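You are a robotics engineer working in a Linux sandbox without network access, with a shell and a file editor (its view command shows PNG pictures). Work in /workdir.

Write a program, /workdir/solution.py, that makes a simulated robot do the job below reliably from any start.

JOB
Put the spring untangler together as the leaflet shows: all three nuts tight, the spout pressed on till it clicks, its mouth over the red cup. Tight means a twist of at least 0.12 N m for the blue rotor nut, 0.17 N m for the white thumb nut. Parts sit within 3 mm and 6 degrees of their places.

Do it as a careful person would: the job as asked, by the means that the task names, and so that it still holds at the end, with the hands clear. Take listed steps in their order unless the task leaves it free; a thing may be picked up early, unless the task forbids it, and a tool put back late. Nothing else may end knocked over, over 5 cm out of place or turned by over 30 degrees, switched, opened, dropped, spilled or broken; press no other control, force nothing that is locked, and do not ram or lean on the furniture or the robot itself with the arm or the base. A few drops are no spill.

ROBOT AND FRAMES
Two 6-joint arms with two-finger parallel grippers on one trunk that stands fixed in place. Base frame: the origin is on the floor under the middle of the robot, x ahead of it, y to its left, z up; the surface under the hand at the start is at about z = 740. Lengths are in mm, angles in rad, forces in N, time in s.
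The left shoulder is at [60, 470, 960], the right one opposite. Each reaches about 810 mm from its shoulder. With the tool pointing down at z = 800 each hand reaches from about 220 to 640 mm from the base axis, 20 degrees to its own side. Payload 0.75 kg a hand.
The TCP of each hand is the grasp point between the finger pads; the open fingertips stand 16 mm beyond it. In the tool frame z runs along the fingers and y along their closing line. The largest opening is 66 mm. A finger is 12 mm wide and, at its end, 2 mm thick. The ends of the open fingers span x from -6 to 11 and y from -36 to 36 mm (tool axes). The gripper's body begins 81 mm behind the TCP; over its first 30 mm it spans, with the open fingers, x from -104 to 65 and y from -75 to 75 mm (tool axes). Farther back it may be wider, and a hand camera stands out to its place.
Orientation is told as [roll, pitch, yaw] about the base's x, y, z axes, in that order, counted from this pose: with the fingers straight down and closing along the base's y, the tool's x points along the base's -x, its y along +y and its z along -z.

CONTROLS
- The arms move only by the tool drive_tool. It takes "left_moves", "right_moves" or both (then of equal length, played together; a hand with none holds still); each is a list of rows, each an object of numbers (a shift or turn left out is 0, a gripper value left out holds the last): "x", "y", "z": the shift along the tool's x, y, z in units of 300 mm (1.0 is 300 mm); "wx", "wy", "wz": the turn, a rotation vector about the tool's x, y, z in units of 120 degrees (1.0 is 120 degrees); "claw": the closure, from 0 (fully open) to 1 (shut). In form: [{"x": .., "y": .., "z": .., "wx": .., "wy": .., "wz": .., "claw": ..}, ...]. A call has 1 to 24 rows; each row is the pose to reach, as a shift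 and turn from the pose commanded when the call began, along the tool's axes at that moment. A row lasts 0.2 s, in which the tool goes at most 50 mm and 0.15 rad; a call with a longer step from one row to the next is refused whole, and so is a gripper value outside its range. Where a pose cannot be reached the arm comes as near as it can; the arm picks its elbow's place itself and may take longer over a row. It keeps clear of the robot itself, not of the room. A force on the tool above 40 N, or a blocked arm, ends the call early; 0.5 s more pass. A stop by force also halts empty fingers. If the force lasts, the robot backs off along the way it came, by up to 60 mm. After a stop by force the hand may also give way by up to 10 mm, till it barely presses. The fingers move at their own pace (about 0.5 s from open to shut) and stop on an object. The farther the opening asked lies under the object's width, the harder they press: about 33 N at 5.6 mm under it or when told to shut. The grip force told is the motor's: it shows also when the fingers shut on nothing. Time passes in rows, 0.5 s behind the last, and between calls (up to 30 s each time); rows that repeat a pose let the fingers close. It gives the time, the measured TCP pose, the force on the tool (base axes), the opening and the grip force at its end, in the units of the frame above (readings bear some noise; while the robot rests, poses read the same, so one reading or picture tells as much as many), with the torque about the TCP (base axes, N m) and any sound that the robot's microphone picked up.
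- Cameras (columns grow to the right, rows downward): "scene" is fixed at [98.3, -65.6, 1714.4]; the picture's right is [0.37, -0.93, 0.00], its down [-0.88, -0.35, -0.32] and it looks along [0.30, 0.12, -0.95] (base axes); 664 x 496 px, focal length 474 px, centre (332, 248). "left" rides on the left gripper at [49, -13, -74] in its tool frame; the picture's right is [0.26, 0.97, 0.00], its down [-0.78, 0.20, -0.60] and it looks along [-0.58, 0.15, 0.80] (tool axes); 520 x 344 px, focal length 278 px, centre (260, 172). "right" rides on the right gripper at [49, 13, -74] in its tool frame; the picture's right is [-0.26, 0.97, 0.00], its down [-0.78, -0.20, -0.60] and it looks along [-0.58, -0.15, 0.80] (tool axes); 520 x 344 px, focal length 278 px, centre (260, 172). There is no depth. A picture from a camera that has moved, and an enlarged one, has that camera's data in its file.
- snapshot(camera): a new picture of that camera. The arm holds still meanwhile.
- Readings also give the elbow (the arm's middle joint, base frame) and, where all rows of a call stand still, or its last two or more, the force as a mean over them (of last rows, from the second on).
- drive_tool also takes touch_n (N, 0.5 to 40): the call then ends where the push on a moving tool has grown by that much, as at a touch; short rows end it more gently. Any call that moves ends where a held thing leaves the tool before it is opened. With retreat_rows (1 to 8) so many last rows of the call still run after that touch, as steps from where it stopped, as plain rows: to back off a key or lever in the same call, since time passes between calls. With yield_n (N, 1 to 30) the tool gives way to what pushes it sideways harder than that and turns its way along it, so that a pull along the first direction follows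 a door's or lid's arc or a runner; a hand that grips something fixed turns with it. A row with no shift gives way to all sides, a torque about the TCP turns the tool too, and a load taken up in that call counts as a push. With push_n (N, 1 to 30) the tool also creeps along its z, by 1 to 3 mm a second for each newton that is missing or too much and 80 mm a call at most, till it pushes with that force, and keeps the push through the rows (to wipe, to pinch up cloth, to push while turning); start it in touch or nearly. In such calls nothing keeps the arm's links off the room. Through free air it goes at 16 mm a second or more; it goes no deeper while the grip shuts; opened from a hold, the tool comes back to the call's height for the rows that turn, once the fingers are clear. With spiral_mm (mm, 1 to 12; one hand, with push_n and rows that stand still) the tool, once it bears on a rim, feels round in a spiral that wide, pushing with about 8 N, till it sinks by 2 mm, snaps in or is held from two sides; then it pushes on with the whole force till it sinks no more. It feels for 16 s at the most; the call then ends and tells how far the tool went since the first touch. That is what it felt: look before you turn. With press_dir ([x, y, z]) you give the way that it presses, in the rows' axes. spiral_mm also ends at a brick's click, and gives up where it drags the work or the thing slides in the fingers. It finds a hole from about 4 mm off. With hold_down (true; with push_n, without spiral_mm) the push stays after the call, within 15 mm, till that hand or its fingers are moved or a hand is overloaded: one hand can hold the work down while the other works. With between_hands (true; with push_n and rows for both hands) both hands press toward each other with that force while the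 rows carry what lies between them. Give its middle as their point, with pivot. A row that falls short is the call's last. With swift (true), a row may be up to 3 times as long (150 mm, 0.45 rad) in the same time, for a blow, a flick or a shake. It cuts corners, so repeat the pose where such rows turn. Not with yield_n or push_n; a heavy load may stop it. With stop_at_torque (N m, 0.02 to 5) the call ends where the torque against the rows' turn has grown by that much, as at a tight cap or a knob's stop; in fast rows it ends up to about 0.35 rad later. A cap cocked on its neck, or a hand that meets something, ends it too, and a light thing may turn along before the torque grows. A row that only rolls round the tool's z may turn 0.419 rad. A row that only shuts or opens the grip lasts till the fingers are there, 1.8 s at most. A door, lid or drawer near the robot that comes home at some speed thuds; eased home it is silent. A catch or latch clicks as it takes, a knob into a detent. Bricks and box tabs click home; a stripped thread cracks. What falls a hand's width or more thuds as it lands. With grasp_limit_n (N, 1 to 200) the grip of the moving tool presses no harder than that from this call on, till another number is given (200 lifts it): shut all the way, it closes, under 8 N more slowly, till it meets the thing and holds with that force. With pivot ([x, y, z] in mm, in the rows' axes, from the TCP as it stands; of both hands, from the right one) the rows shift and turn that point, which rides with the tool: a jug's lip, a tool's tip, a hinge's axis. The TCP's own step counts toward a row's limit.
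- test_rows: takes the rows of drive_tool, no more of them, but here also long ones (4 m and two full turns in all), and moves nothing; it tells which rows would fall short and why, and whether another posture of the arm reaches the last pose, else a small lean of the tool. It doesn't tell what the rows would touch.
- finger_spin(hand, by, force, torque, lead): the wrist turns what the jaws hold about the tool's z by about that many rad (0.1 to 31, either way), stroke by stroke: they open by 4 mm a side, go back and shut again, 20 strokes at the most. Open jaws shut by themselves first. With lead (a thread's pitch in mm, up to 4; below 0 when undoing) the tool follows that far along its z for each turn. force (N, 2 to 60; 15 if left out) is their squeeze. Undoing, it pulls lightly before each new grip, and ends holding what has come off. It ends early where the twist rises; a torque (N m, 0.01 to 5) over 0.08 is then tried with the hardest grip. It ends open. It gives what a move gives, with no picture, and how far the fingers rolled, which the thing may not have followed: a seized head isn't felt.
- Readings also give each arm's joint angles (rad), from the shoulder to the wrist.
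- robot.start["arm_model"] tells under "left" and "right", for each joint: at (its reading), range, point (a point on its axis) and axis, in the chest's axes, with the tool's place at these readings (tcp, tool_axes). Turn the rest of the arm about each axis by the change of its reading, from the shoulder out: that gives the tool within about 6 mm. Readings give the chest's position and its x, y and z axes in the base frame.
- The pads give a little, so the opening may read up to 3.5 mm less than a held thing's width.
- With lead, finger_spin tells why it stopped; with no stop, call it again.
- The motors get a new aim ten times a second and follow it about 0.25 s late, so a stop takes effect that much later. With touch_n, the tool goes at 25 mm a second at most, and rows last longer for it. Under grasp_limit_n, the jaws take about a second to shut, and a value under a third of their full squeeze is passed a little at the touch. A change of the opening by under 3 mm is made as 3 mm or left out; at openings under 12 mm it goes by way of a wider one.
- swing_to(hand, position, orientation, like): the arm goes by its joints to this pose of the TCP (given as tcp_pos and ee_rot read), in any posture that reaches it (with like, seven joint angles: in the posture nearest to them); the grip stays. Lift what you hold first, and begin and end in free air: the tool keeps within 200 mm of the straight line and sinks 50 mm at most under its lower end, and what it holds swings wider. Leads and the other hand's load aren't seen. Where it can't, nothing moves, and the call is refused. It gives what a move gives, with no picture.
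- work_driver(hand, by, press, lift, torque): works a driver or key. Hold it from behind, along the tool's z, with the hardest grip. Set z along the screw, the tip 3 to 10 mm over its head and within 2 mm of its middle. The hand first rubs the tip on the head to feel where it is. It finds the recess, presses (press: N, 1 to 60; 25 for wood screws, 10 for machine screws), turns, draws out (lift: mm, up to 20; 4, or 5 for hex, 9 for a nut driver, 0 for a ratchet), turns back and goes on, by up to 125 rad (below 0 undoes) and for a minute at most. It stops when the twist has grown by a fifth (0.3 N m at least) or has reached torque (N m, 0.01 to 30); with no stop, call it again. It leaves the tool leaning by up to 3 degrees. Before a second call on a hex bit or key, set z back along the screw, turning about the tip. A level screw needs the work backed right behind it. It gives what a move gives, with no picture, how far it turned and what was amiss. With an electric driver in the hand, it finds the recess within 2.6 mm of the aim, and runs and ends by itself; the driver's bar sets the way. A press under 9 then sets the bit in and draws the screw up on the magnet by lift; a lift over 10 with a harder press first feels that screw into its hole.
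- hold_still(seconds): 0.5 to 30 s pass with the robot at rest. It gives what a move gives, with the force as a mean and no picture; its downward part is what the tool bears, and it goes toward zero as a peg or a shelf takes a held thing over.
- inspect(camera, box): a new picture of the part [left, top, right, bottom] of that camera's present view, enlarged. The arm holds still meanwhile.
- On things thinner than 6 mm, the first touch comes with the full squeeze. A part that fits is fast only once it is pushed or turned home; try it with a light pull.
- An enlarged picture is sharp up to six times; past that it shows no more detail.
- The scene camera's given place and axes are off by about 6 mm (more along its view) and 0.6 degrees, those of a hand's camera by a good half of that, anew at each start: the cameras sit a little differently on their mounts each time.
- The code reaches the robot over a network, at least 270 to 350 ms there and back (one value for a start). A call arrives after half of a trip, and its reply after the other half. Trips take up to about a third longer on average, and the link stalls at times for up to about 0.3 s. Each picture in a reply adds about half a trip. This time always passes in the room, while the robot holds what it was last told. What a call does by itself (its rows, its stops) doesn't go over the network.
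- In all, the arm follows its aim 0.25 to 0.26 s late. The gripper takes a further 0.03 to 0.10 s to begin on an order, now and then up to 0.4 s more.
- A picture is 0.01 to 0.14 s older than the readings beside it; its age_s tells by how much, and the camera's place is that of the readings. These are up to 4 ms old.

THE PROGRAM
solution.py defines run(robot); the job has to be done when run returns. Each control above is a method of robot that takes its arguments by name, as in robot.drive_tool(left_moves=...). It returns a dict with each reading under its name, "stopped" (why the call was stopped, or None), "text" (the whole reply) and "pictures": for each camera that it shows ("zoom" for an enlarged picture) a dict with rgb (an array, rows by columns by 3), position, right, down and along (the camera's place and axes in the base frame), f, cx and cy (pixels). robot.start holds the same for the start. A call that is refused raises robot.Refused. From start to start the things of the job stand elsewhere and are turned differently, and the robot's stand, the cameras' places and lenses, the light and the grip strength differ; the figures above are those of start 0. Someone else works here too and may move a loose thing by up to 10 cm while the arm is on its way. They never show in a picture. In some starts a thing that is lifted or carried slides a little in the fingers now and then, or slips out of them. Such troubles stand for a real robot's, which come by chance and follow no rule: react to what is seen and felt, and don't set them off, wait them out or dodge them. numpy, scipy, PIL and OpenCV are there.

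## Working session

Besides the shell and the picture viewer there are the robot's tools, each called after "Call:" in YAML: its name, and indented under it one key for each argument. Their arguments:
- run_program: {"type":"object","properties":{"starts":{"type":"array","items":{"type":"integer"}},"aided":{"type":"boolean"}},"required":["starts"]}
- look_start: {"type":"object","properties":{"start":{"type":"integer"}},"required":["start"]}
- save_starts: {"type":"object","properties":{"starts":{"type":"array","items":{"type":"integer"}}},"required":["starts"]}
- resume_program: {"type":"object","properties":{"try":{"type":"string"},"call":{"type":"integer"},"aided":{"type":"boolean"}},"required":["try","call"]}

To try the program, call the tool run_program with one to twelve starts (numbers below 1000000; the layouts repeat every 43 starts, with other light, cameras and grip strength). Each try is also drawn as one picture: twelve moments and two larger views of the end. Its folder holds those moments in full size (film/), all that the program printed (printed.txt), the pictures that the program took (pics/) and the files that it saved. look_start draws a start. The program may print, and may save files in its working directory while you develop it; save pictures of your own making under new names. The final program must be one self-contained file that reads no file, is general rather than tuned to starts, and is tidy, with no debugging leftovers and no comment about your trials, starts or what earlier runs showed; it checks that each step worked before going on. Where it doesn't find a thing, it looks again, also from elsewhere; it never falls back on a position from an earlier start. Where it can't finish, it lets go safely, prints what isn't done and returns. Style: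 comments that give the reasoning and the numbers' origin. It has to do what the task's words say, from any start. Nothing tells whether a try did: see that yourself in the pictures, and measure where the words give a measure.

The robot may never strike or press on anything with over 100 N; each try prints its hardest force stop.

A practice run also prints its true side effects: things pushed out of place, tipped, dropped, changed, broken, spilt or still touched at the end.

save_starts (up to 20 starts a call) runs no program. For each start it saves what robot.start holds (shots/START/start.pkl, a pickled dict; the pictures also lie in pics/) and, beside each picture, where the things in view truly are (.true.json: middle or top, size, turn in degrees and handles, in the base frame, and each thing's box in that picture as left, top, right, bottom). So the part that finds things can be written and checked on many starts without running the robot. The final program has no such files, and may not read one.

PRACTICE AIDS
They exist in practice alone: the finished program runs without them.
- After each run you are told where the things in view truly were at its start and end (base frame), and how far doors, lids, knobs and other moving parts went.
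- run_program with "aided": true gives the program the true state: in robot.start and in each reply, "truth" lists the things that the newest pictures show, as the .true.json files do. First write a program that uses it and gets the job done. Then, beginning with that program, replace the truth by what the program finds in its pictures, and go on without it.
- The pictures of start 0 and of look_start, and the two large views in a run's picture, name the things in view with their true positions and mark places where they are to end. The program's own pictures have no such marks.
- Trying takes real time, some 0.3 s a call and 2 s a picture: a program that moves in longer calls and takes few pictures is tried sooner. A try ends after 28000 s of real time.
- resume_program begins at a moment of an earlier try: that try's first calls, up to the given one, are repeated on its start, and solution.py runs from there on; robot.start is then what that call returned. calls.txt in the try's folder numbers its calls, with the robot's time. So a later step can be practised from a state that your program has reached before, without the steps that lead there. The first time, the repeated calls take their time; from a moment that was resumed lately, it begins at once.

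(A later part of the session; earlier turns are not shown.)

Call:
run_program:
  starts: [313,314,315,316,317,318,319,320,321,322,323,324]

```text
start 313: the program ran to its end; ended at 1548 s after 922 calls; force stops 0; side effects: none; picture: runs/057_start313/film.png
truly, at the start (base frame, mm): untangler base middle [489.0, 85.0, 823.0], turned 180.0 degrees; orange rotor middle [311.0, 209.0, 748.0], turned -35.0 degrees; clear drum middle [588.0, 251.0, 775.0], turned -75.0 degrees; black drum lid middle [450.0, 242.0, 751.0], turned -85.0 degrees; red catch cup middle [320.0, -51.0, 764.0], turned -145.0 degrees; yellow funnel middle [587.0, -112.0, 766.0], turned 59.0 degrees; blue rotor nut middle [337.0, -123.0, 747.0], turned -99.0 degrees; white thumb nut middle [300.0, 303.0, 747.0], turned 172.0 degrees; white thumb nut middle [327.0, 46.0, 747.0], turned 32.0 degrees; grey outlet spout middle [430.0, -174.0, 749.0], turned 123.0 degrees; brass thumb nut middle [463.0, -233.0, 747.0], turned -90.0 degrees; ram bar middle [400.0, -290.0, 747.0], turned -90.0 degrees; steel lever middle [330.0, -293.0, 754.0], turned 180.0 degrees; peg board middle [517.0, -64.0, 759.0], turned -79.0 degrees; brass thumb nut middle [463.0, -293.0, 747.0], turned -90.0 degrees; red spacer middle [523.0, -235.0, 750.0], turned -90.0 degrees
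truly, at the end (base frame, mm): untangler base middle [385.0, 164.0, 823.0], turned 164.0 degrees; orange rotor middle [417.0, 156.0, 829.0], turned -1.0 degrees; clear drum middle [417.0, 156.0, 847.0], turned -93.0 degrees; black drum lid middle [418.0, 155.0, 893.0], turned 164.0 degrees; red catch cup middle [330.0, 180.0, 836.0], turned -129.0 degrees; yellow funnel middle [435.0, 151.0, 913.0], turned 118.0 degrees; blue rotor nut middle [418.0, 155.0, 844.0], turned 17.0 degrees; white thumb nut middle [404.0, 105.0, 897.0], turned -92.0 degrees; white thumb nut middle [432.0, 205.0, 897.0], turned -72.0 degrees; grey outlet spout middle [364.0, 170.0, 907.0], turned 165.0 degrees; black ball knob middle [330.0, -440.0, 753.0], turned -90.0 degrees; steel lever middle [330.0, -293.0, 754.0], turned 180.0 degrees; brass die middle [400.0, -440.0, 751.0], turned -90.0 degrees; ram bar middle [400.0, -290.0, 747.0], turned -90.0 degrees; brass thumb nut middle [463.0, -293.0, 747.0], turned -90.0 degrees; blue bridge middle [382.0, -610.0, 765.0], turned -90.0 degrees
[922 t1548] END at step 14 of 14

start 314: the program ran to its end; ended at 2098 s after 1180 calls; force stops 0; side effects: none; picture: runs/057_start314/film.png
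truly, at the start (base frame, mm): untangler base middle [555.0, -11.0, 823.0], turned -111.0 degrees; orange rotor middle [454.0, 166.0, 748.0], turned 0.0 degrees; clear drum middle [572.0, 186.0, 775.0], turned -91.0 degrees; black drum lid middle [351.0, 156.0, 751.0], turned -14.0 degrees; red catch cup middle [423.0, -275.0, 764.0], turned 98.0 degrees; yellow funnel middle [329.0, -212.0, 766.0], turned -162.0 degrees; blue rotor nut middle [411.0, -4.0, 747.0], turned 45.0 degrees; white thumb nut middle [412.0, -65.0, 747.0], turned 120.0 degrees; white thumb nut middle [366.0, -215.0, 747.0], turned 115.0 degrees; grey outlet spout middle [347.0, -76.0, 749.0], turned -18.0 degrees; peg board middle [535.0, -201.0, 759.0], turned -90.0 degrees; brass thumb nut middle [463.0, -333.0, 747.0], turned -90.0 degrees; ram bar middle [400.0, -390.0, 747.0], turned -90.0 degrees; steel lever middle [330.0, -393.0, 754.0], turned 180.0 degrees; red spacer middle [523.0, -335.0, 750.0], turned -90.0 degrees; brass thumb nut middle [463.0, -393.0, 747.0], turned -90.0 degrees
truly, at the end (base frame, mm): untangler base middle [399.0, 97.0, 823.0], turned -75.0 degrees; orange rotor middle [390.0, 129.0, 829.0], turned -180.0 degrees; clear drum middle [391.0, 129.0, 847.0], turned -33.0 degrees; black drum lid middle [390.0, 129.0, 893.0], turned -75.0 degrees; red catch cup middle [414.0, 41.0, 836.0], turned -114.0 degrees; yellow funnel middle [385.0, 147.0, 913.0], turned 175.0 degrees; white thumb nut middle [440.0, 143.0, 897.0], turned -112.0 degrees; white thumb nut middle [340.0, 116.0, 897.0], turned 173.0 degrees; grey outlet spout middle [403.0, 75.0, 907.0], turned -76.0 degrees; steel lever middle [330.0, -393.0, 754.0], turned 180.0 degrees; ram bar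 middle [400.0, -390.0, 747.0], turned -90.0 degrees; black ball knob middle [330.0, -540.0, 753.0], turned -90.0 degrees; brass die middle [400.0, -540.0, 751.0], turned -90.0 degrees; brass thumb nut middle [463.0, -393.0, 747.0], turned -90.0 degrees; brass thumb nut middle [463.0, -333.0, 747.0], turned -90.0 degrees; red spacer middle [523.0, -390.0, 750.0], turned -90.0 degrees
[1180 t2098] END at step 14 of 14

start 315: the program ran to its end; ended at 1853 s after 1060 calls; force stops 0; side effects: none; picture: runs/057_start315/film.png
truly, at the start (base frame, mm): untangler base middle [523.0, 12.0, 823.0], turned -3.0 degrees; orange rotor middle [342.0, -2.0, 748.0], turned -71.0 degrees; clear drum middle [545.0, 153.0, 775.0], turned -149.0 degrees; black drum lid middle [407.0, 171.0, 751.0], turned -90.0 degrees; red catch cup middle [409.0, -255.0, 764.0], turned 86.0 degrees; yellow funnel middle [356.0, -145.0, 766.0], turned 32.0 degrees; blue rotor nut middle [305.0, 88.0, 747.0], turned -39.0 degrees; white thumb nut middle [273.0, -230.0, 747.0], turned 120.0 degrees; white thumb nut middle [362.0, 77.0, 747.0], turned 87.0 degrees; grey outlet spout middle [543.0, -199.0, 753.0], turned 50.0 degrees; peg board middle [487.0, -146.0, 759.0], turned -107.0 degrees; brass thumb nut middle [463.0, -333.0, 747.0], turned -90.0 degrees; ram bar middle [400.0, -390.0, 747.0], turned -90.0 degrees; steel lever middle [330.0, -393.0, 754.0], turned -180.0 degrees; red spacer middle [523.0, -335.0, 750.0], turned -90.0 degrees; brass thumb nut middle [463.0, -393.0, 747.0], turned -90.0 degrees
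truly, at the end (base frame, mm): untangler base middle [472.0, 177.0, 823.0], turned -19.0 degrees; orange rotor middle [439.0, 188.0, 829.0], turned 177.0 degrees; clear drum middle [439.0, 188.0, 847.0], turned 166.0 degrees; black drum lid middle [440.0, 188.0, 893.0], turned -19.0 degrees; red catch cup middle [526.0, 158.0, 836.0], turned -157.0 degrees; yellow funnel middle [423.0, 193.0, 913.0], turned 58.0 degrees; blue rotor nut middle [439.0, 187.0, 844.0], turned 62.0 degrees; white thumb nut middle [423.0, 138.0, 897.0], turned 51.0 degrees; white thumb nut middle [456.0, 237.0, 897.0], turned 61.0 degrees; grey outlet spout middle [493.0, 170.0, 907.0], turned -18.0 degrees; steel lever middle [330.0, -393.0, 754.0], turned -180.0 degrees; black ball knob middle [330.0, -540.0, 753.0], turned -90.0 degrees; ram bar middle [400.0, -390.0, 747.0], turned -90.0 degrees; brass die middle [400.0, -540.0, 751.0], turned -90.0 degrees; brass thumb nut middle [463.0, -393.0, 747.0], turned -90.0 degrees; brass thumb nut middle [463.0, -333.0, 747.0], turned -90.0 degrees
[1060 t1853] END at step 14 of 14

start 316: the program ran to its end; ended at 1952 s after 1117 calls; force stops 0; side effects: none; picture: runs/057_start316/film.png
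truly, at the start (base frame, mm): untangler base middle [460.0, -64.0, 823.0], turned -90.0 degrees; orange rotor middle [287.0, 30.0, 748.0], turned -30.0 degrees; clear drum middle [547.0, 110.0, 775.0], turned -67.0 degrees; black drum lid middle [389.0, 140.0, 751.0], turned -95.0 degrees; red catch cup middle [325.0, -61.0, 764.0], turned 45.0 degrees; yellow funnel middle [335.0, -184.0, 766.0], turned 66.0 degrees; blue rotor nut middle [581.0, -104.0, 747.0], turned 126.0 degrees; white thumb nut middle [258.0, -216.0, 747.0], turned 104.0 degrees; white thumb nut middle [232.0, -295.0, 747.0], turned -98.0 degrees; grey outlet spout middle [427.0, -201.0, 749.0], turned -137.0 degrees; peg board middle [485.0, -251.0, 759.0], turned -90.0 degrees; brass thumb nut middle [413.0, -383.0, 747.0], turned -90.0 degrees; red spacer middle [473.0, -385.0, 750.0], turned -90.0 degrees; ram bar middle [350.0, -440.0, 747.0], turned -90.0 degrees; steel lever middle [280.0, -443.0, 754.0], turned 180.0 degrees; brass thumb nut middle [413.0, -443.0, 747.0], turned -90.0 degrees
truly, at the end (base frame, mm): untangler base middle [398.0, 75.0, 823.0], turned -63.0 degrees; orange rotor middle [383.0, 106.0, 829.0], turned -3.0 degrees; clear drum middle [383.0, 106.0, 847.0], turned -11.0 degrees; black drum lid middle [383.0, 105.0, 893.0], turned -63.0 degrees; red catch cup middle [425.0, 23.0, 836.0], turned -47.0 degrees; yellow funnel middle [375.0, 121.0, 913.0], turned -28.0 degrees; white thumb nut middle [430.0, 129.0, 897.0], turned 101.0 degrees; white thumb nut middle [337.0, 82.0, 897.0], turned -8.0 degrees; grey outlet spout middle [409.0, 55.0, 907.0], turned -63.0 degrees; steel lever middle [280.0, -443.0, 754.0], turned 180.0 degrees; ram bar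 middle [350.0, -440.0, 747.0], turned -90.0 degrees; brass thumb nut middle [413.0, -383.0, 747.0], turned -90.0 degrees; brass thumb nut middle [413.0, -443.0, 747.0], turned -90.0 degrees; black ball knob middle [280.0, -590.0, 753.0], turned -90.0 degrees; brass die middle [350.0, -590.0, 751.0], turned -90.0 degrees; red spacer middle [473.0, -385.0, 750.0], turned -90.0 degrees
[1117 t1952] END at step 14 of 14

start 317: the program ran to its end; ended at 1554 s after 885 calls; force stops 0; side effects: none; picture: runs/057_start317/film.png
truly, at the start (base frame, mm): untangler base middle [517.0, -8.0, 823.0], turned -148.0 degrees; orange rotor middle [289.0, 42.0, 748.0], turned -95.0 degrees; clear drum middle [565.0, 173.0, 775.0], turned -85.0 degrees; black drum lid middle [441.0, 197.0, 751.0], turned -179.0 degrees; red catch cup middle [292.0, -239.0, 764.0], turned -179.0 degrees; yellow funnel middle [482.0, -181.0, 766.0], turned -102.0 degrees; blue rotor nut middle [351.0, 33.0, 747.0], turned -96.0 degrees; white thumb nut middle [278.0, -67.0, 747.0], turned -70.0 degrees; white thumb nut middle [378.0, -256.0, 747.0], turned 121.0 degrees; grey outlet spout middle [333.0, -116.0, 749.0], turned -124.0 degrees; brass thumb nut middle [463.0, -333.0, 747.0], turned -90.0 degrees; ram bar middle [400.0, -390.0, 747.0], turned -90.0 degrees; steel lever middle [330.0, -393.0, 754.0], turned 180.0 degrees; brass thumb nut middle [463.0, -393.0, 747.0], turned -90.0 degrees; red spacer middle [523.0, -335.0, 750.0], turned -90.0 degrees; peg board middle [558.0, -204.0, 759.0], turned -89.0 degrees
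truly, at the end (base frame, mm): untangler base middle [373.0, -119.0, 823.0], turned -142.0 degrees; orange rotor middle [400.0, -98.0, 829.0], turned -157.0 degrees; clear drum middle [400.0, -97.0, 847.0], turned -165.0 degrees; black drum lid middle [400.0, -98.0, 893.0], turned -142.0 degrees; red catch cup middle [328.0, -154.0, 836.0], turned 144.0 degrees; yellow funnel middle [414.0, -86.0, 913.0], turned -94.0 degrees; white thumb nut middle [368.0, -57.0, 897.0], turned 53.0 degrees; white thumb nut middle [432.0, -138.0, 897.0], turned 151.0 degrees; grey outlet spout middle [356.0, -132.0, 907.0], turned -142.0 degrees; steel lever middle [330.0, -393.0, 754.0], turned 180.0 degrees; black ball knob middle [330.0, -540.0, 753.0], turned -90.0 degrees; ram bar middle [400.0, -390.0, 747.0], turned -90.0 degrees; brass die middle [400.0, -540.0, 751.0], turned -90.0 degrees; brass thumb nut middle [463.0, -393.0, 747.0], turned -90.0 degrees; brass thumb nut middle [463.0, -333.0, 747.0], turned -90.0 degrees; red spacer middle [523.0, -390.0, 750.0], turned -90.0 degrees
[885 t1554] END at step 14 of 14

start 318: the program ran to its end; ended at 2303 s after 1387 calls; force stops 0; side effects: none; picture: runs/057_start318/film.png
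truly, at the start (base frame, mm): untangler base middle [483.0, 49.0, 823.0], turned 81.0 degrees; orange rotor middle [309.0, 105.0, 748.0], turned 123.0 degrees; clear drum middle [529.0, 255.0, 775.0], turned -22.0 degrees; black drum lid middle [359.0, 237.0, 751.0], turned -98.0 degrees; red catch cup middle [367.0, -75.0, 764.0], turned 90.0 degrees; yellow funnel middle [270.0, -165.0, 766.0], turned 135.0 degrees; blue rotor nut middle [351.0, -170.0, 747.0], turned 177.0 degrees; white thumb nut middle [353.0, -2.0, 747.0], turned -60.0 degrees; white thumb nut middle [238.0, 100.0, 747.0], turned 75.0 degrees; grey outlet spout middle [559.0, -198.0, 755.0], turned -117.0 degrees; peg board middle [493.0, -169.0, 759.0], turned -77.0 degrees; brass thumb nut middle [413.0, -283.0, 747.0], turned -90.0 degrees; ram bar middle [350.0, -340.0, 747.0], turned -90.0 degrees; steel lever middle [280.0, -343.0, 754.0], turned 180.0 degrees; red spacer middle [473.0, -285.0, 750.0], turned -90.0 degrees; return spring middle [530.0, -285.0, 762.0], turned -90.0 degrees
truly, at the end (base frame, mm): untangler base middle [326.0, 76.0, 823.0], turned 100.0 degrees; clear drum middle [333.0, 42.0, 847.0], turned -91.0 degrees; black drum lid middle [332.0, 42.0, 893.0], turned 100.0 degrees; red catch cup middle [317.0, 133.0, 836.0], turned -11.0 degrees; yellow funnel middle [335.0, 25.0, 913.0], turned 69.0 degrees; white thumb nut middle [281.0, 33.0, 897.0], turned 1.0 degrees; white thumb nut middle [383.0, 51.0, 897.0], turned 41.0 degrees; grey outlet spout middle [322.0, 97.0, 907.0], turned 100.0 degrees; steel lever middle [280.0, -343.0, 754.0], turned 180.0 degrees; black ball knob middle [280.0, -490.0, 753.0], turned -90.0 degrees; ram bar middle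 [350.0, -340.0, 747.0], turned -90.0 degrees; brass die middle [350.0, -490.0, 751.0], turned -90.0 degrees; brass thumb nut middle [413.0, -343.0, 747.0], turned -90.0 degrees; brass thumb nut middle [413.0, -283.0, 747.0], turned -90.0 degrees; red spacer middle [473.0, -340.0, 750.0], turned -90.0 degrees; red spacer middle [473.0, -285.0, 750.0], turned -90.0 degrees
[1387 t2303] END at step 14 of 14

start 319: the program ran to its end; ended at 1556 s after 923 calls; force stops 0; side effects: none; picture: runs/057_start319/film.png
truly, at the start (base frame, mm): untangler base middle [508.0, 83.0, 823.0], turned -97.0 degrees; orange rotor middle [337.0, 130.0, 748.0], turned 88.0 degrees; clear drum middle [542.0, 246.0, 775.0], turned 10.0 degrees; black drum lid middle [346.0, 309.0, 751.0], turned -23.0 degrees; red catch cup middle [384.0, -166.0, 764.0], turned 68.0 degrees; yellow funnel middle [435.0, -70.0, 766.0], turned 142.0 degrees; blue rotor nut middle [337.0, -33.0, 747.0], turned 65.0 degrees; white thumb nut middle [290.0, -77.0, 747.0], turned -101.0 degrees; white thumb nut middle [306.0, -161.0, 747.0], turned -16.0 degrees; grey outlet spout middle [336.0, 62.0, 749.0], turned 160.0 degrees; peg board middle [505.0, -99.0, 759.0], turned -96.0 degrees; brass thumb nut middle [463.0, -233.0, 747.0], turned -90.0 degrees; ram bar middle [400.0, -290.0, 747.0], turned -90.0 degrees; steel lever middle [330.0, -293.0, 754.0], turned 180.0 degrees; red spacer middle [523.0, -235.0, 750.0], turned -90.0 degrees; brass thumb nut middle [463.0, -293.0, 747.0], turned -90.0 degrees
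truly, at the end (base frame, mm): untangler base middle [451.0, 133.0, 823.0], turned -80.0 degrees; clear drum middle [445.0, 166.0, 847.0], turned -42.0 degrees; black drum lid middle [445.0, 167.0, 893.0], turned -80.0 degrees; red catch cup middle [460.0, 77.0, 836.0], turned 167.0 degrees; yellow funnel middle [442.0, 184.0, 913.0], turned 151.0 degrees; white thumb nut middle [496.0, 176.0, 897.0], turned 98.0 degrees; white thumb nut middle [394.0, 158.0, 897.0], turned -8.0 degrees; grey outlet spout middle [455.0, 111.0, 907.0], turned -81.0 degrees; black ball knob middle [330.0, -440.0, 753.0], turned -90.0 degrees; steel lever middle [330.0, -293.0, 754.0], turned 180.0 degrees; brass die middle [400.0, -440.0, 751.0], turned -90.0 degrees; ram bar middle [400.0, -290.0, 747.0], turned -90.0 degrees; brass thumb nut middle [463.0, -293.0, 747.0], turned -90.0 degrees; blue bridge middle [382.0, -610.0, 765.0], turned -90.0 degrees; brass thumb nut middle [463.0, -233.0, 747.0], turned -90.0 degrees
[923 t1556] END at step 14 of 14

start 320: the program ran to its end; ended at 1745 s after 1022 calls; force stops 0; side effects: none; picture: runs/057_start320/film.png
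truly, at the start (base frame, mm): untangler base middle [471.0, 48.0, 823.0], turned -153.0 degrees; orange rotor middle [254.0, 98.0, 748.0], turned -126.0 degrees; clear drum middle [498.0, 232.0, 775.0], turned -41.0 degrees; black drum lid middle [333.0, 228.0, 751.0], turned -90.0 degrees; red catch cup middle [348.0, -138.0, 764.0], turned -86.0 degrees; yellow funnel middle [435.0, -212.0, 766.0], turned -76.0 degrees; blue rotor nut middle [232.0, 219.0, 747.0], turned 5.0 degrees; white thumb nut middle [226.0, -158.0, 747.0], turned -123.0 degrees; white thumb nut middle [356.0, -229.0, 747.0], turned 145.0 degrees; grey outlet spout middle [340.0, -39.0, 749.0], turned -60.0 degrees; peg board middle [472.0, -138.0, 759.0], turned -81.0 degrees; brass thumb nut middle [413.0, -283.0, 747.0], turned -90.0 degrees; ram bar middle [350.0, -340.0, 747.0], turned -90.0 degrees; brass thumb nut middle [413.0, -343.0, 747.0], turned -90.0 degrees; return spring middle [530.0, -285.0, 762.0], turned -90.0 degrees; steel lever middle [280.0, -343.0, 754.0], turned 180.0 degrees
truly, at the end (base frame, mm): untangler base middle [391.0, 148.0, 823.0], turned 178.0 degrees; clear drum middle [426.0, 146.0, 847.0], turned 33.0 degrees; black drum lid middle [425.0, 146.0, 893.0], turned 179.0 degrees; red catch cup middle [334.0, 149.0, 836.0], turned -72.0 degrees; yellow funnel middle [443.0, 146.0, 913.0], turned 28.0 degrees; white thumb nut middle [424.0, 95.0, 897.0], turned 92.0 degrees; white thumb nut middle [426.0, 199.0, 897.0], turned -65.0 degrees; grey outlet spout middle [369.0, 148.0, 907.0], turned 178.0 degrees; steel lever middle [280.0, -343.0, 754.0], turned 180.0 degrees; black ball knob middle [280.0, -490.0, 753.0], turned -90.0 degrees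; ram bar middle [350.0, -340.0, 747.0], turned -90.0 degrees; brass die middle [350.0, -490.0, 751.0], turned -90.0 degrees; brass thumb nut middle [413.0, -343.0, 747.0], turned -90.0 degrees; brass thumb nut middle [413.0, -283.0, 747.0], turned -90.0 degrees; red spacer middle [473.0, -340.0, 750.0], turned -90.0 degrees; red spacer middle [473.0, -285.0, 750.0], turned -90.0 degrees
[1022 t1745] END at step 14 of 14

start 321: the program ran to its end; ended at 1825 s after 1087 calls; force stops 0; side effects: none; picture: runs/057_start321/film.png
truly, at the start (base frame, mm): untangler base middle [505.0, 127.0, 823.0], turned -90.0 degrees; orange rotor middle [342.0, 164.0, 748.0], turned 46.0 degrees; clear drum middle [530.0, 311.0, 775.0], turned -122.0 degrees; black drum lid middle [403.0, 324.0, 751.0], turned 167.0 degrees; red catch cup middle [301.0, -113.0, 764.0], turned -140.0 degrees; yellow funnel middle [612.0, -49.0, 766.0], turned -92.0 degrees; blue rotor nut middle [629.0, 174.0, 747.0], turned 148.0 degrees; white thumb nut middle [309.0, 16.0, 747.0], turned 100.0 degrees; white thumb nut middle [428.0, 0.0, 747.0], turned 24.0 degrees; grey outlet spout middle [310.0, 10.0, 749.0], turned 74.0 degrees; brass thumb nut middle [463.0, -183.0, 747.0], turned -90.0 degrees; peg board middle [535.0, -82.0, 759.0], turned -93.0 degrees; ram bar middle [400.0, -240.0, 747.0], turned -90.0 degrees; steel lever middle [330.0, -243.0, 754.0], turned 180.0 degrees; red spacer middle [523.0, -185.0, 750.0], turned -90.0 degrees; return spring middle [580.0, -185.0, 762.0], turned -90.0 degrees
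truly, at the end (base frame, mm): untangler base middle [451.0, 150.0, 823.0], turned -80.0 degrees; orange rotor middle [445.0, 183.0, 829.0], turned -4.0 degrees; clear drum middle [445.0, 183.0, 847.0], turned 157.0 degrees; black drum lid middle [445.0, 183.0, 893.0], turned -80.0 degrees; red catch cup middle [462.0, 92.0, 836.0], turned -130.0 degrees; yellow funnel middle [442.0, 201.0, 913.0], turned 3.0 degrees; white thumb nut middle [496.0, 193.0, 897.0], turned -64.0 degrees; white thumb nut middle [394.0, 174.0, 897.0], turned -121.0 degrees; grey outlet spout middle [455.0, 128.0, 907.0], turned -80.0 degrees; black ball knob middle [330.0, -390.0, 753.0], turned -90.0 degrees; brass die middle [400.0, -390.0, 751.0], turned -90.0 degrees; steel lever middle [330.0, -243.0, 754.0], turned 180.0 degrees; blue bridge middle [382.0, -560.0, 765.0], turned -90.0 degrees; ram bar middle [400.0, -240.0, 747.0], turned -90.0 degrees; brass thumb nut middle [463.0, -243.0, 747.0], turned -90.0 degrees
[1087 t1824] END at step 14 of 14

start 322: the program ran to its end; ended at 1728 s after 1060 calls; force stops 0; side effects: none; picture: runs/057_start322/film.png
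truly, at the start (base frame, mm): untangler base middle [531.0, 102.0, 823.0], turned -9.0 degrees; orange rotor middle [347.0, 176.0, 748.0], turned -97.0 degrees; clear drum middle [585.0, 269.0, 775.0], turned 74.0 degrees; black drum lid middle [403.0, 292.0, 751.0], turned 56.0 degrees; red catch cup middle [300.0, -15.0, 764.0], turned 80.0 degrees; yellow funnel middle [393.0, -129.0, 766.0], turned -82.0 degrees; blue rotor nut middle [384.0, 17.0, 747.0], turned 177.0 degrees; white thumb nut middle [293.0, 94.0, 748.0], turned -112.0 degrees; white thumb nut middle [367.0, -45.0, 747.0], turned 36.0 degrees; grey outlet spout middle [306.0, 109.0, 758.0], turned -119.0 degrees; brass thumb nut middle [413.0, -158.0, 747.0], turned -58.0 degrees; peg board middle [535.0, -101.0, 759.0], turned -90.0 degrees; ram bar middle [400.0, -290.0, 747.0], turned -90.0 degrees; steel lever middle [330.0, -293.0, 754.0], turned -180.0 degrees; red spacer middle [523.0, -235.0, 750.0], turned -90.0 degrees; return spring middle [580.0, -235.0, 762.0], turned -90.0 degrees
truly, at the end (base frame, mm): untangler base middle [492.0, 154.0, 823.0], turned -14.0 degrees; orange rotor middle [458.0, 163.0, 829.0], turned -104.0 degrees; clear drum middle [458.0, 163.0, 847.0], turned 87.0 degrees; black drum lid middle [459.0, 163.0, 893.0], turned -14.0 degrees; red catch cup middle [549.0, 140.0, 836.0], turned 170.0 degrees; yellow funnel middle [441.0, 167.0, 913.0], turned -66.0 degrees; white thumb nut middle [472.0, 213.0, 897.0], turned 175.0 degrees; white thumb nut middle [446.0, 112.0, 897.0], turned -173.0 degrees; grey outlet spout middle [513.0, 148.0, 907.0], turned -16.0 degrees; black ball knob middle [330.0, -440.0, 753.0], turned -90.0 degrees; steel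 lever middle [330.0, -293.0, 754.0], turned -180.0 degrees; brass die middle [400.0, -440.0, 751.0], turned -90.0 degrees; ram bar middle [400.0, -290.0, 747.0], turned -90.0 degrees; brass thumb nut middle [463.0, -293.0, 747.0], turned -90.0 degrees; blue bridge middle [383.0, -610.0, 765.0], turned -90.0 degrees
[1060 t1728] END at step 14 of 14

start 323: the program ran to its end; ended at 1803 s after 1103 calls; force stops 0; side effects: none; picture: runs/057_start323/film.png
truly, at the start (base frame, mm): untangler base middle [531.0, -39.0, 823.0], turned -88.0 degrees; orange rotor middle [386.0, 49.0, 748.0], turned -90.0 degrees; clear drum middle [564.0, 169.0, 775.0], turned 120.0 degrees; black drum lid middle [338.0, 182.0, 751.0], turned -78.0 degrees; red catch cup middle [316.0, -199.0, 764.0], turned -17.0 degrees; yellow funnel middle [659.0, -296.0, 757.0], turned 82.0 degrees; blue rotor nut middle [374.0, -49.0, 747.0], turned 7.0 degrees; white thumb nut middle [283.0, -76.0, 747.0], turned -72.0 degrees; white thumb nut middle [364.0, -116.0, 747.0], turned -178.0 degrees; grey outlet spout middle [379.0, 65.0, 758.0], turned -102.0 degrees; brass thumb nut middle [463.0, -333.0, 747.0], turned -90.0 degrees; ram bar middle [400.0, -390.0, 747.0], turned -90.0 degrees; steel lever middle [330.0, -393.0, 754.0], turned 180.0 degrees; peg board middle [579.0, -237.0, 759.0], turned -78.0 degrees; red spacer middle [523.0, -335.0, 750.0], turned -90.0 degrees; brass thumb nut middle [463.0, -393.0, 747.0], turned -90.0 degrees
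truly, at the end (base frame, mm): untangler base middle [382.0, -158.0, 823.0], turned -113.0 degrees; orange rotor middle [395.0, -127.0, 829.0], turned -113.0 degrees; clear drum middle [395.0, -126.0, 847.0], turned 49.0 degrees; black drum lid middle [395.0, -127.0, 893.0], turned -113.0 degrees; red catch cup middle [360.0, -211.0, 836.0], turned -9.0 degrees; yellow funnel middle [402.0, -110.0, 913.0], turned 88.0 degrees; blue rotor nut middle [395.0, -127.0, 844.0], turned -19.0 degrees; white thumb nut middle [347.0, -107.0, 897.0], turned -124.0 degrees; white thumb nut middle [443.0, -147.0, 897.0], turned -59.0 degrees; grey outlet spout middle [373.0, -178.0, 907.0], turned -113.0 degrees; steel lever middle [330.0, -393.0, 754.0], turned 180.0 degrees; black ball knob middle [330.0, -540.0, 753.0], turned -90.0 degrees; ram bar middle [400.0, -390.0, 747.0], turned -90.0 degrees; brass die middle [400.0, -540.0, 751.0], turned -90.0 degrees; brass thumb nut middle [463.0, -393.0, 747.0], turned -90.0 degrees; brass thumb nut middle [463.0, -333.0, 747.0], turned -90.0 degrees
[1103 t1803] END at step 14 of 14

start 324: the program ran to its end; ended at 1687 s after 1010 calls; force stops 0; side effects: none; picture: runs/057_start324/film.png
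truly, at the start (base frame, mm): untangler base middle [530.0, 93.0, 823.0], turned -86.0 degrees; orange rotor middle [374.0, 157.0, 748.0], turned 26.0 degrees; clear drum middle [547.0, 282.0, 775.0], turned -58.0 degrees; black drum lid middle [375.0, 284.0, 751.0], turned -107.0 degrees; red catch cup middle [309.0, -65.0, 764.0], turned -105.0 degrees; yellow funnel middle [606.0, -163.0, 766.0], turned 10.0 degrees; blue rotor nut middle [404.0, -96.0, 747.0], turned -16.0 degrees; white thumb nut middle [291.0, -147.0, 747.0], turned 79.0 degrees; white thumb nut middle [366.0, 71.0, 747.0], turned -164.0 degrees; grey outlet spout middle [397.0, -84.0, 749.0], turned -68.0 degrees; peg board middle [516.0, -111.0, 759.0], turned -78.0 degrees; brass thumb nut middle [463.0, -233.0, 747.0], turned -90.0 degrees; ram bar middle [400.0, -290.0, 747.0], turned -90.0 degrees; steel lever middle [330.0, -293.0, 754.0], turned -180.0 degrees; red spacer middle [523.0, -235.0, 750.0], turned -90.0 degrees; brass thumb nut middle [463.0, -293.0, 747.0], turned -90.0 degrees
truly, at the end (base frame, mm): untangler base middle [433.0, 138.0, 823.0], turned -73.0 degrees; orange rotor middle [424.0, 170.0, 829.0], turned 1.0 degrees; clear drum middle [423.0, 171.0, 847.0], turned -105.0 degrees; black drum lid middle [424.0, 171.0, 893.0], turned -73.0 degrees; red catch cup middle [449.0, 82.0, 836.0], turned -148.0 degrees; yellow funnel middle [419.0, 187.0, 913.0], turned 58.0 degrees; white thumb nut middle [374.0, 156.0, 897.0], turned 157.0 degrees; white thumb nut middle [473.0, 185.0, 897.0], turned 144.0 degrees; grey outlet spout middle [440.0, 117.0, 907.0], turned -74.0 degrees; black ball knob middle [330.0, -440.0, 753.0], turned -90.0 degrees; steel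 lever middle [330.0, -293.0, 754.0], turned -180.0 degrees; brass die middle [400.0, -440.0, 751.0], turned -90.0 degrees; ram bar middle [400.0, -290.0, 747.0], turned -90.0 degrees; brass thumb nut middle [463.0, -293.0, 747.0], turned -90.0 degrees; blue bridge middle [383.0, -610.0, 765.0], turned -90.0 degrees; brass thumb nut middle [463.0, -233.0, 747.0], turned -90.0 degrees
[1010 t1686] END at step 14 of 14
```

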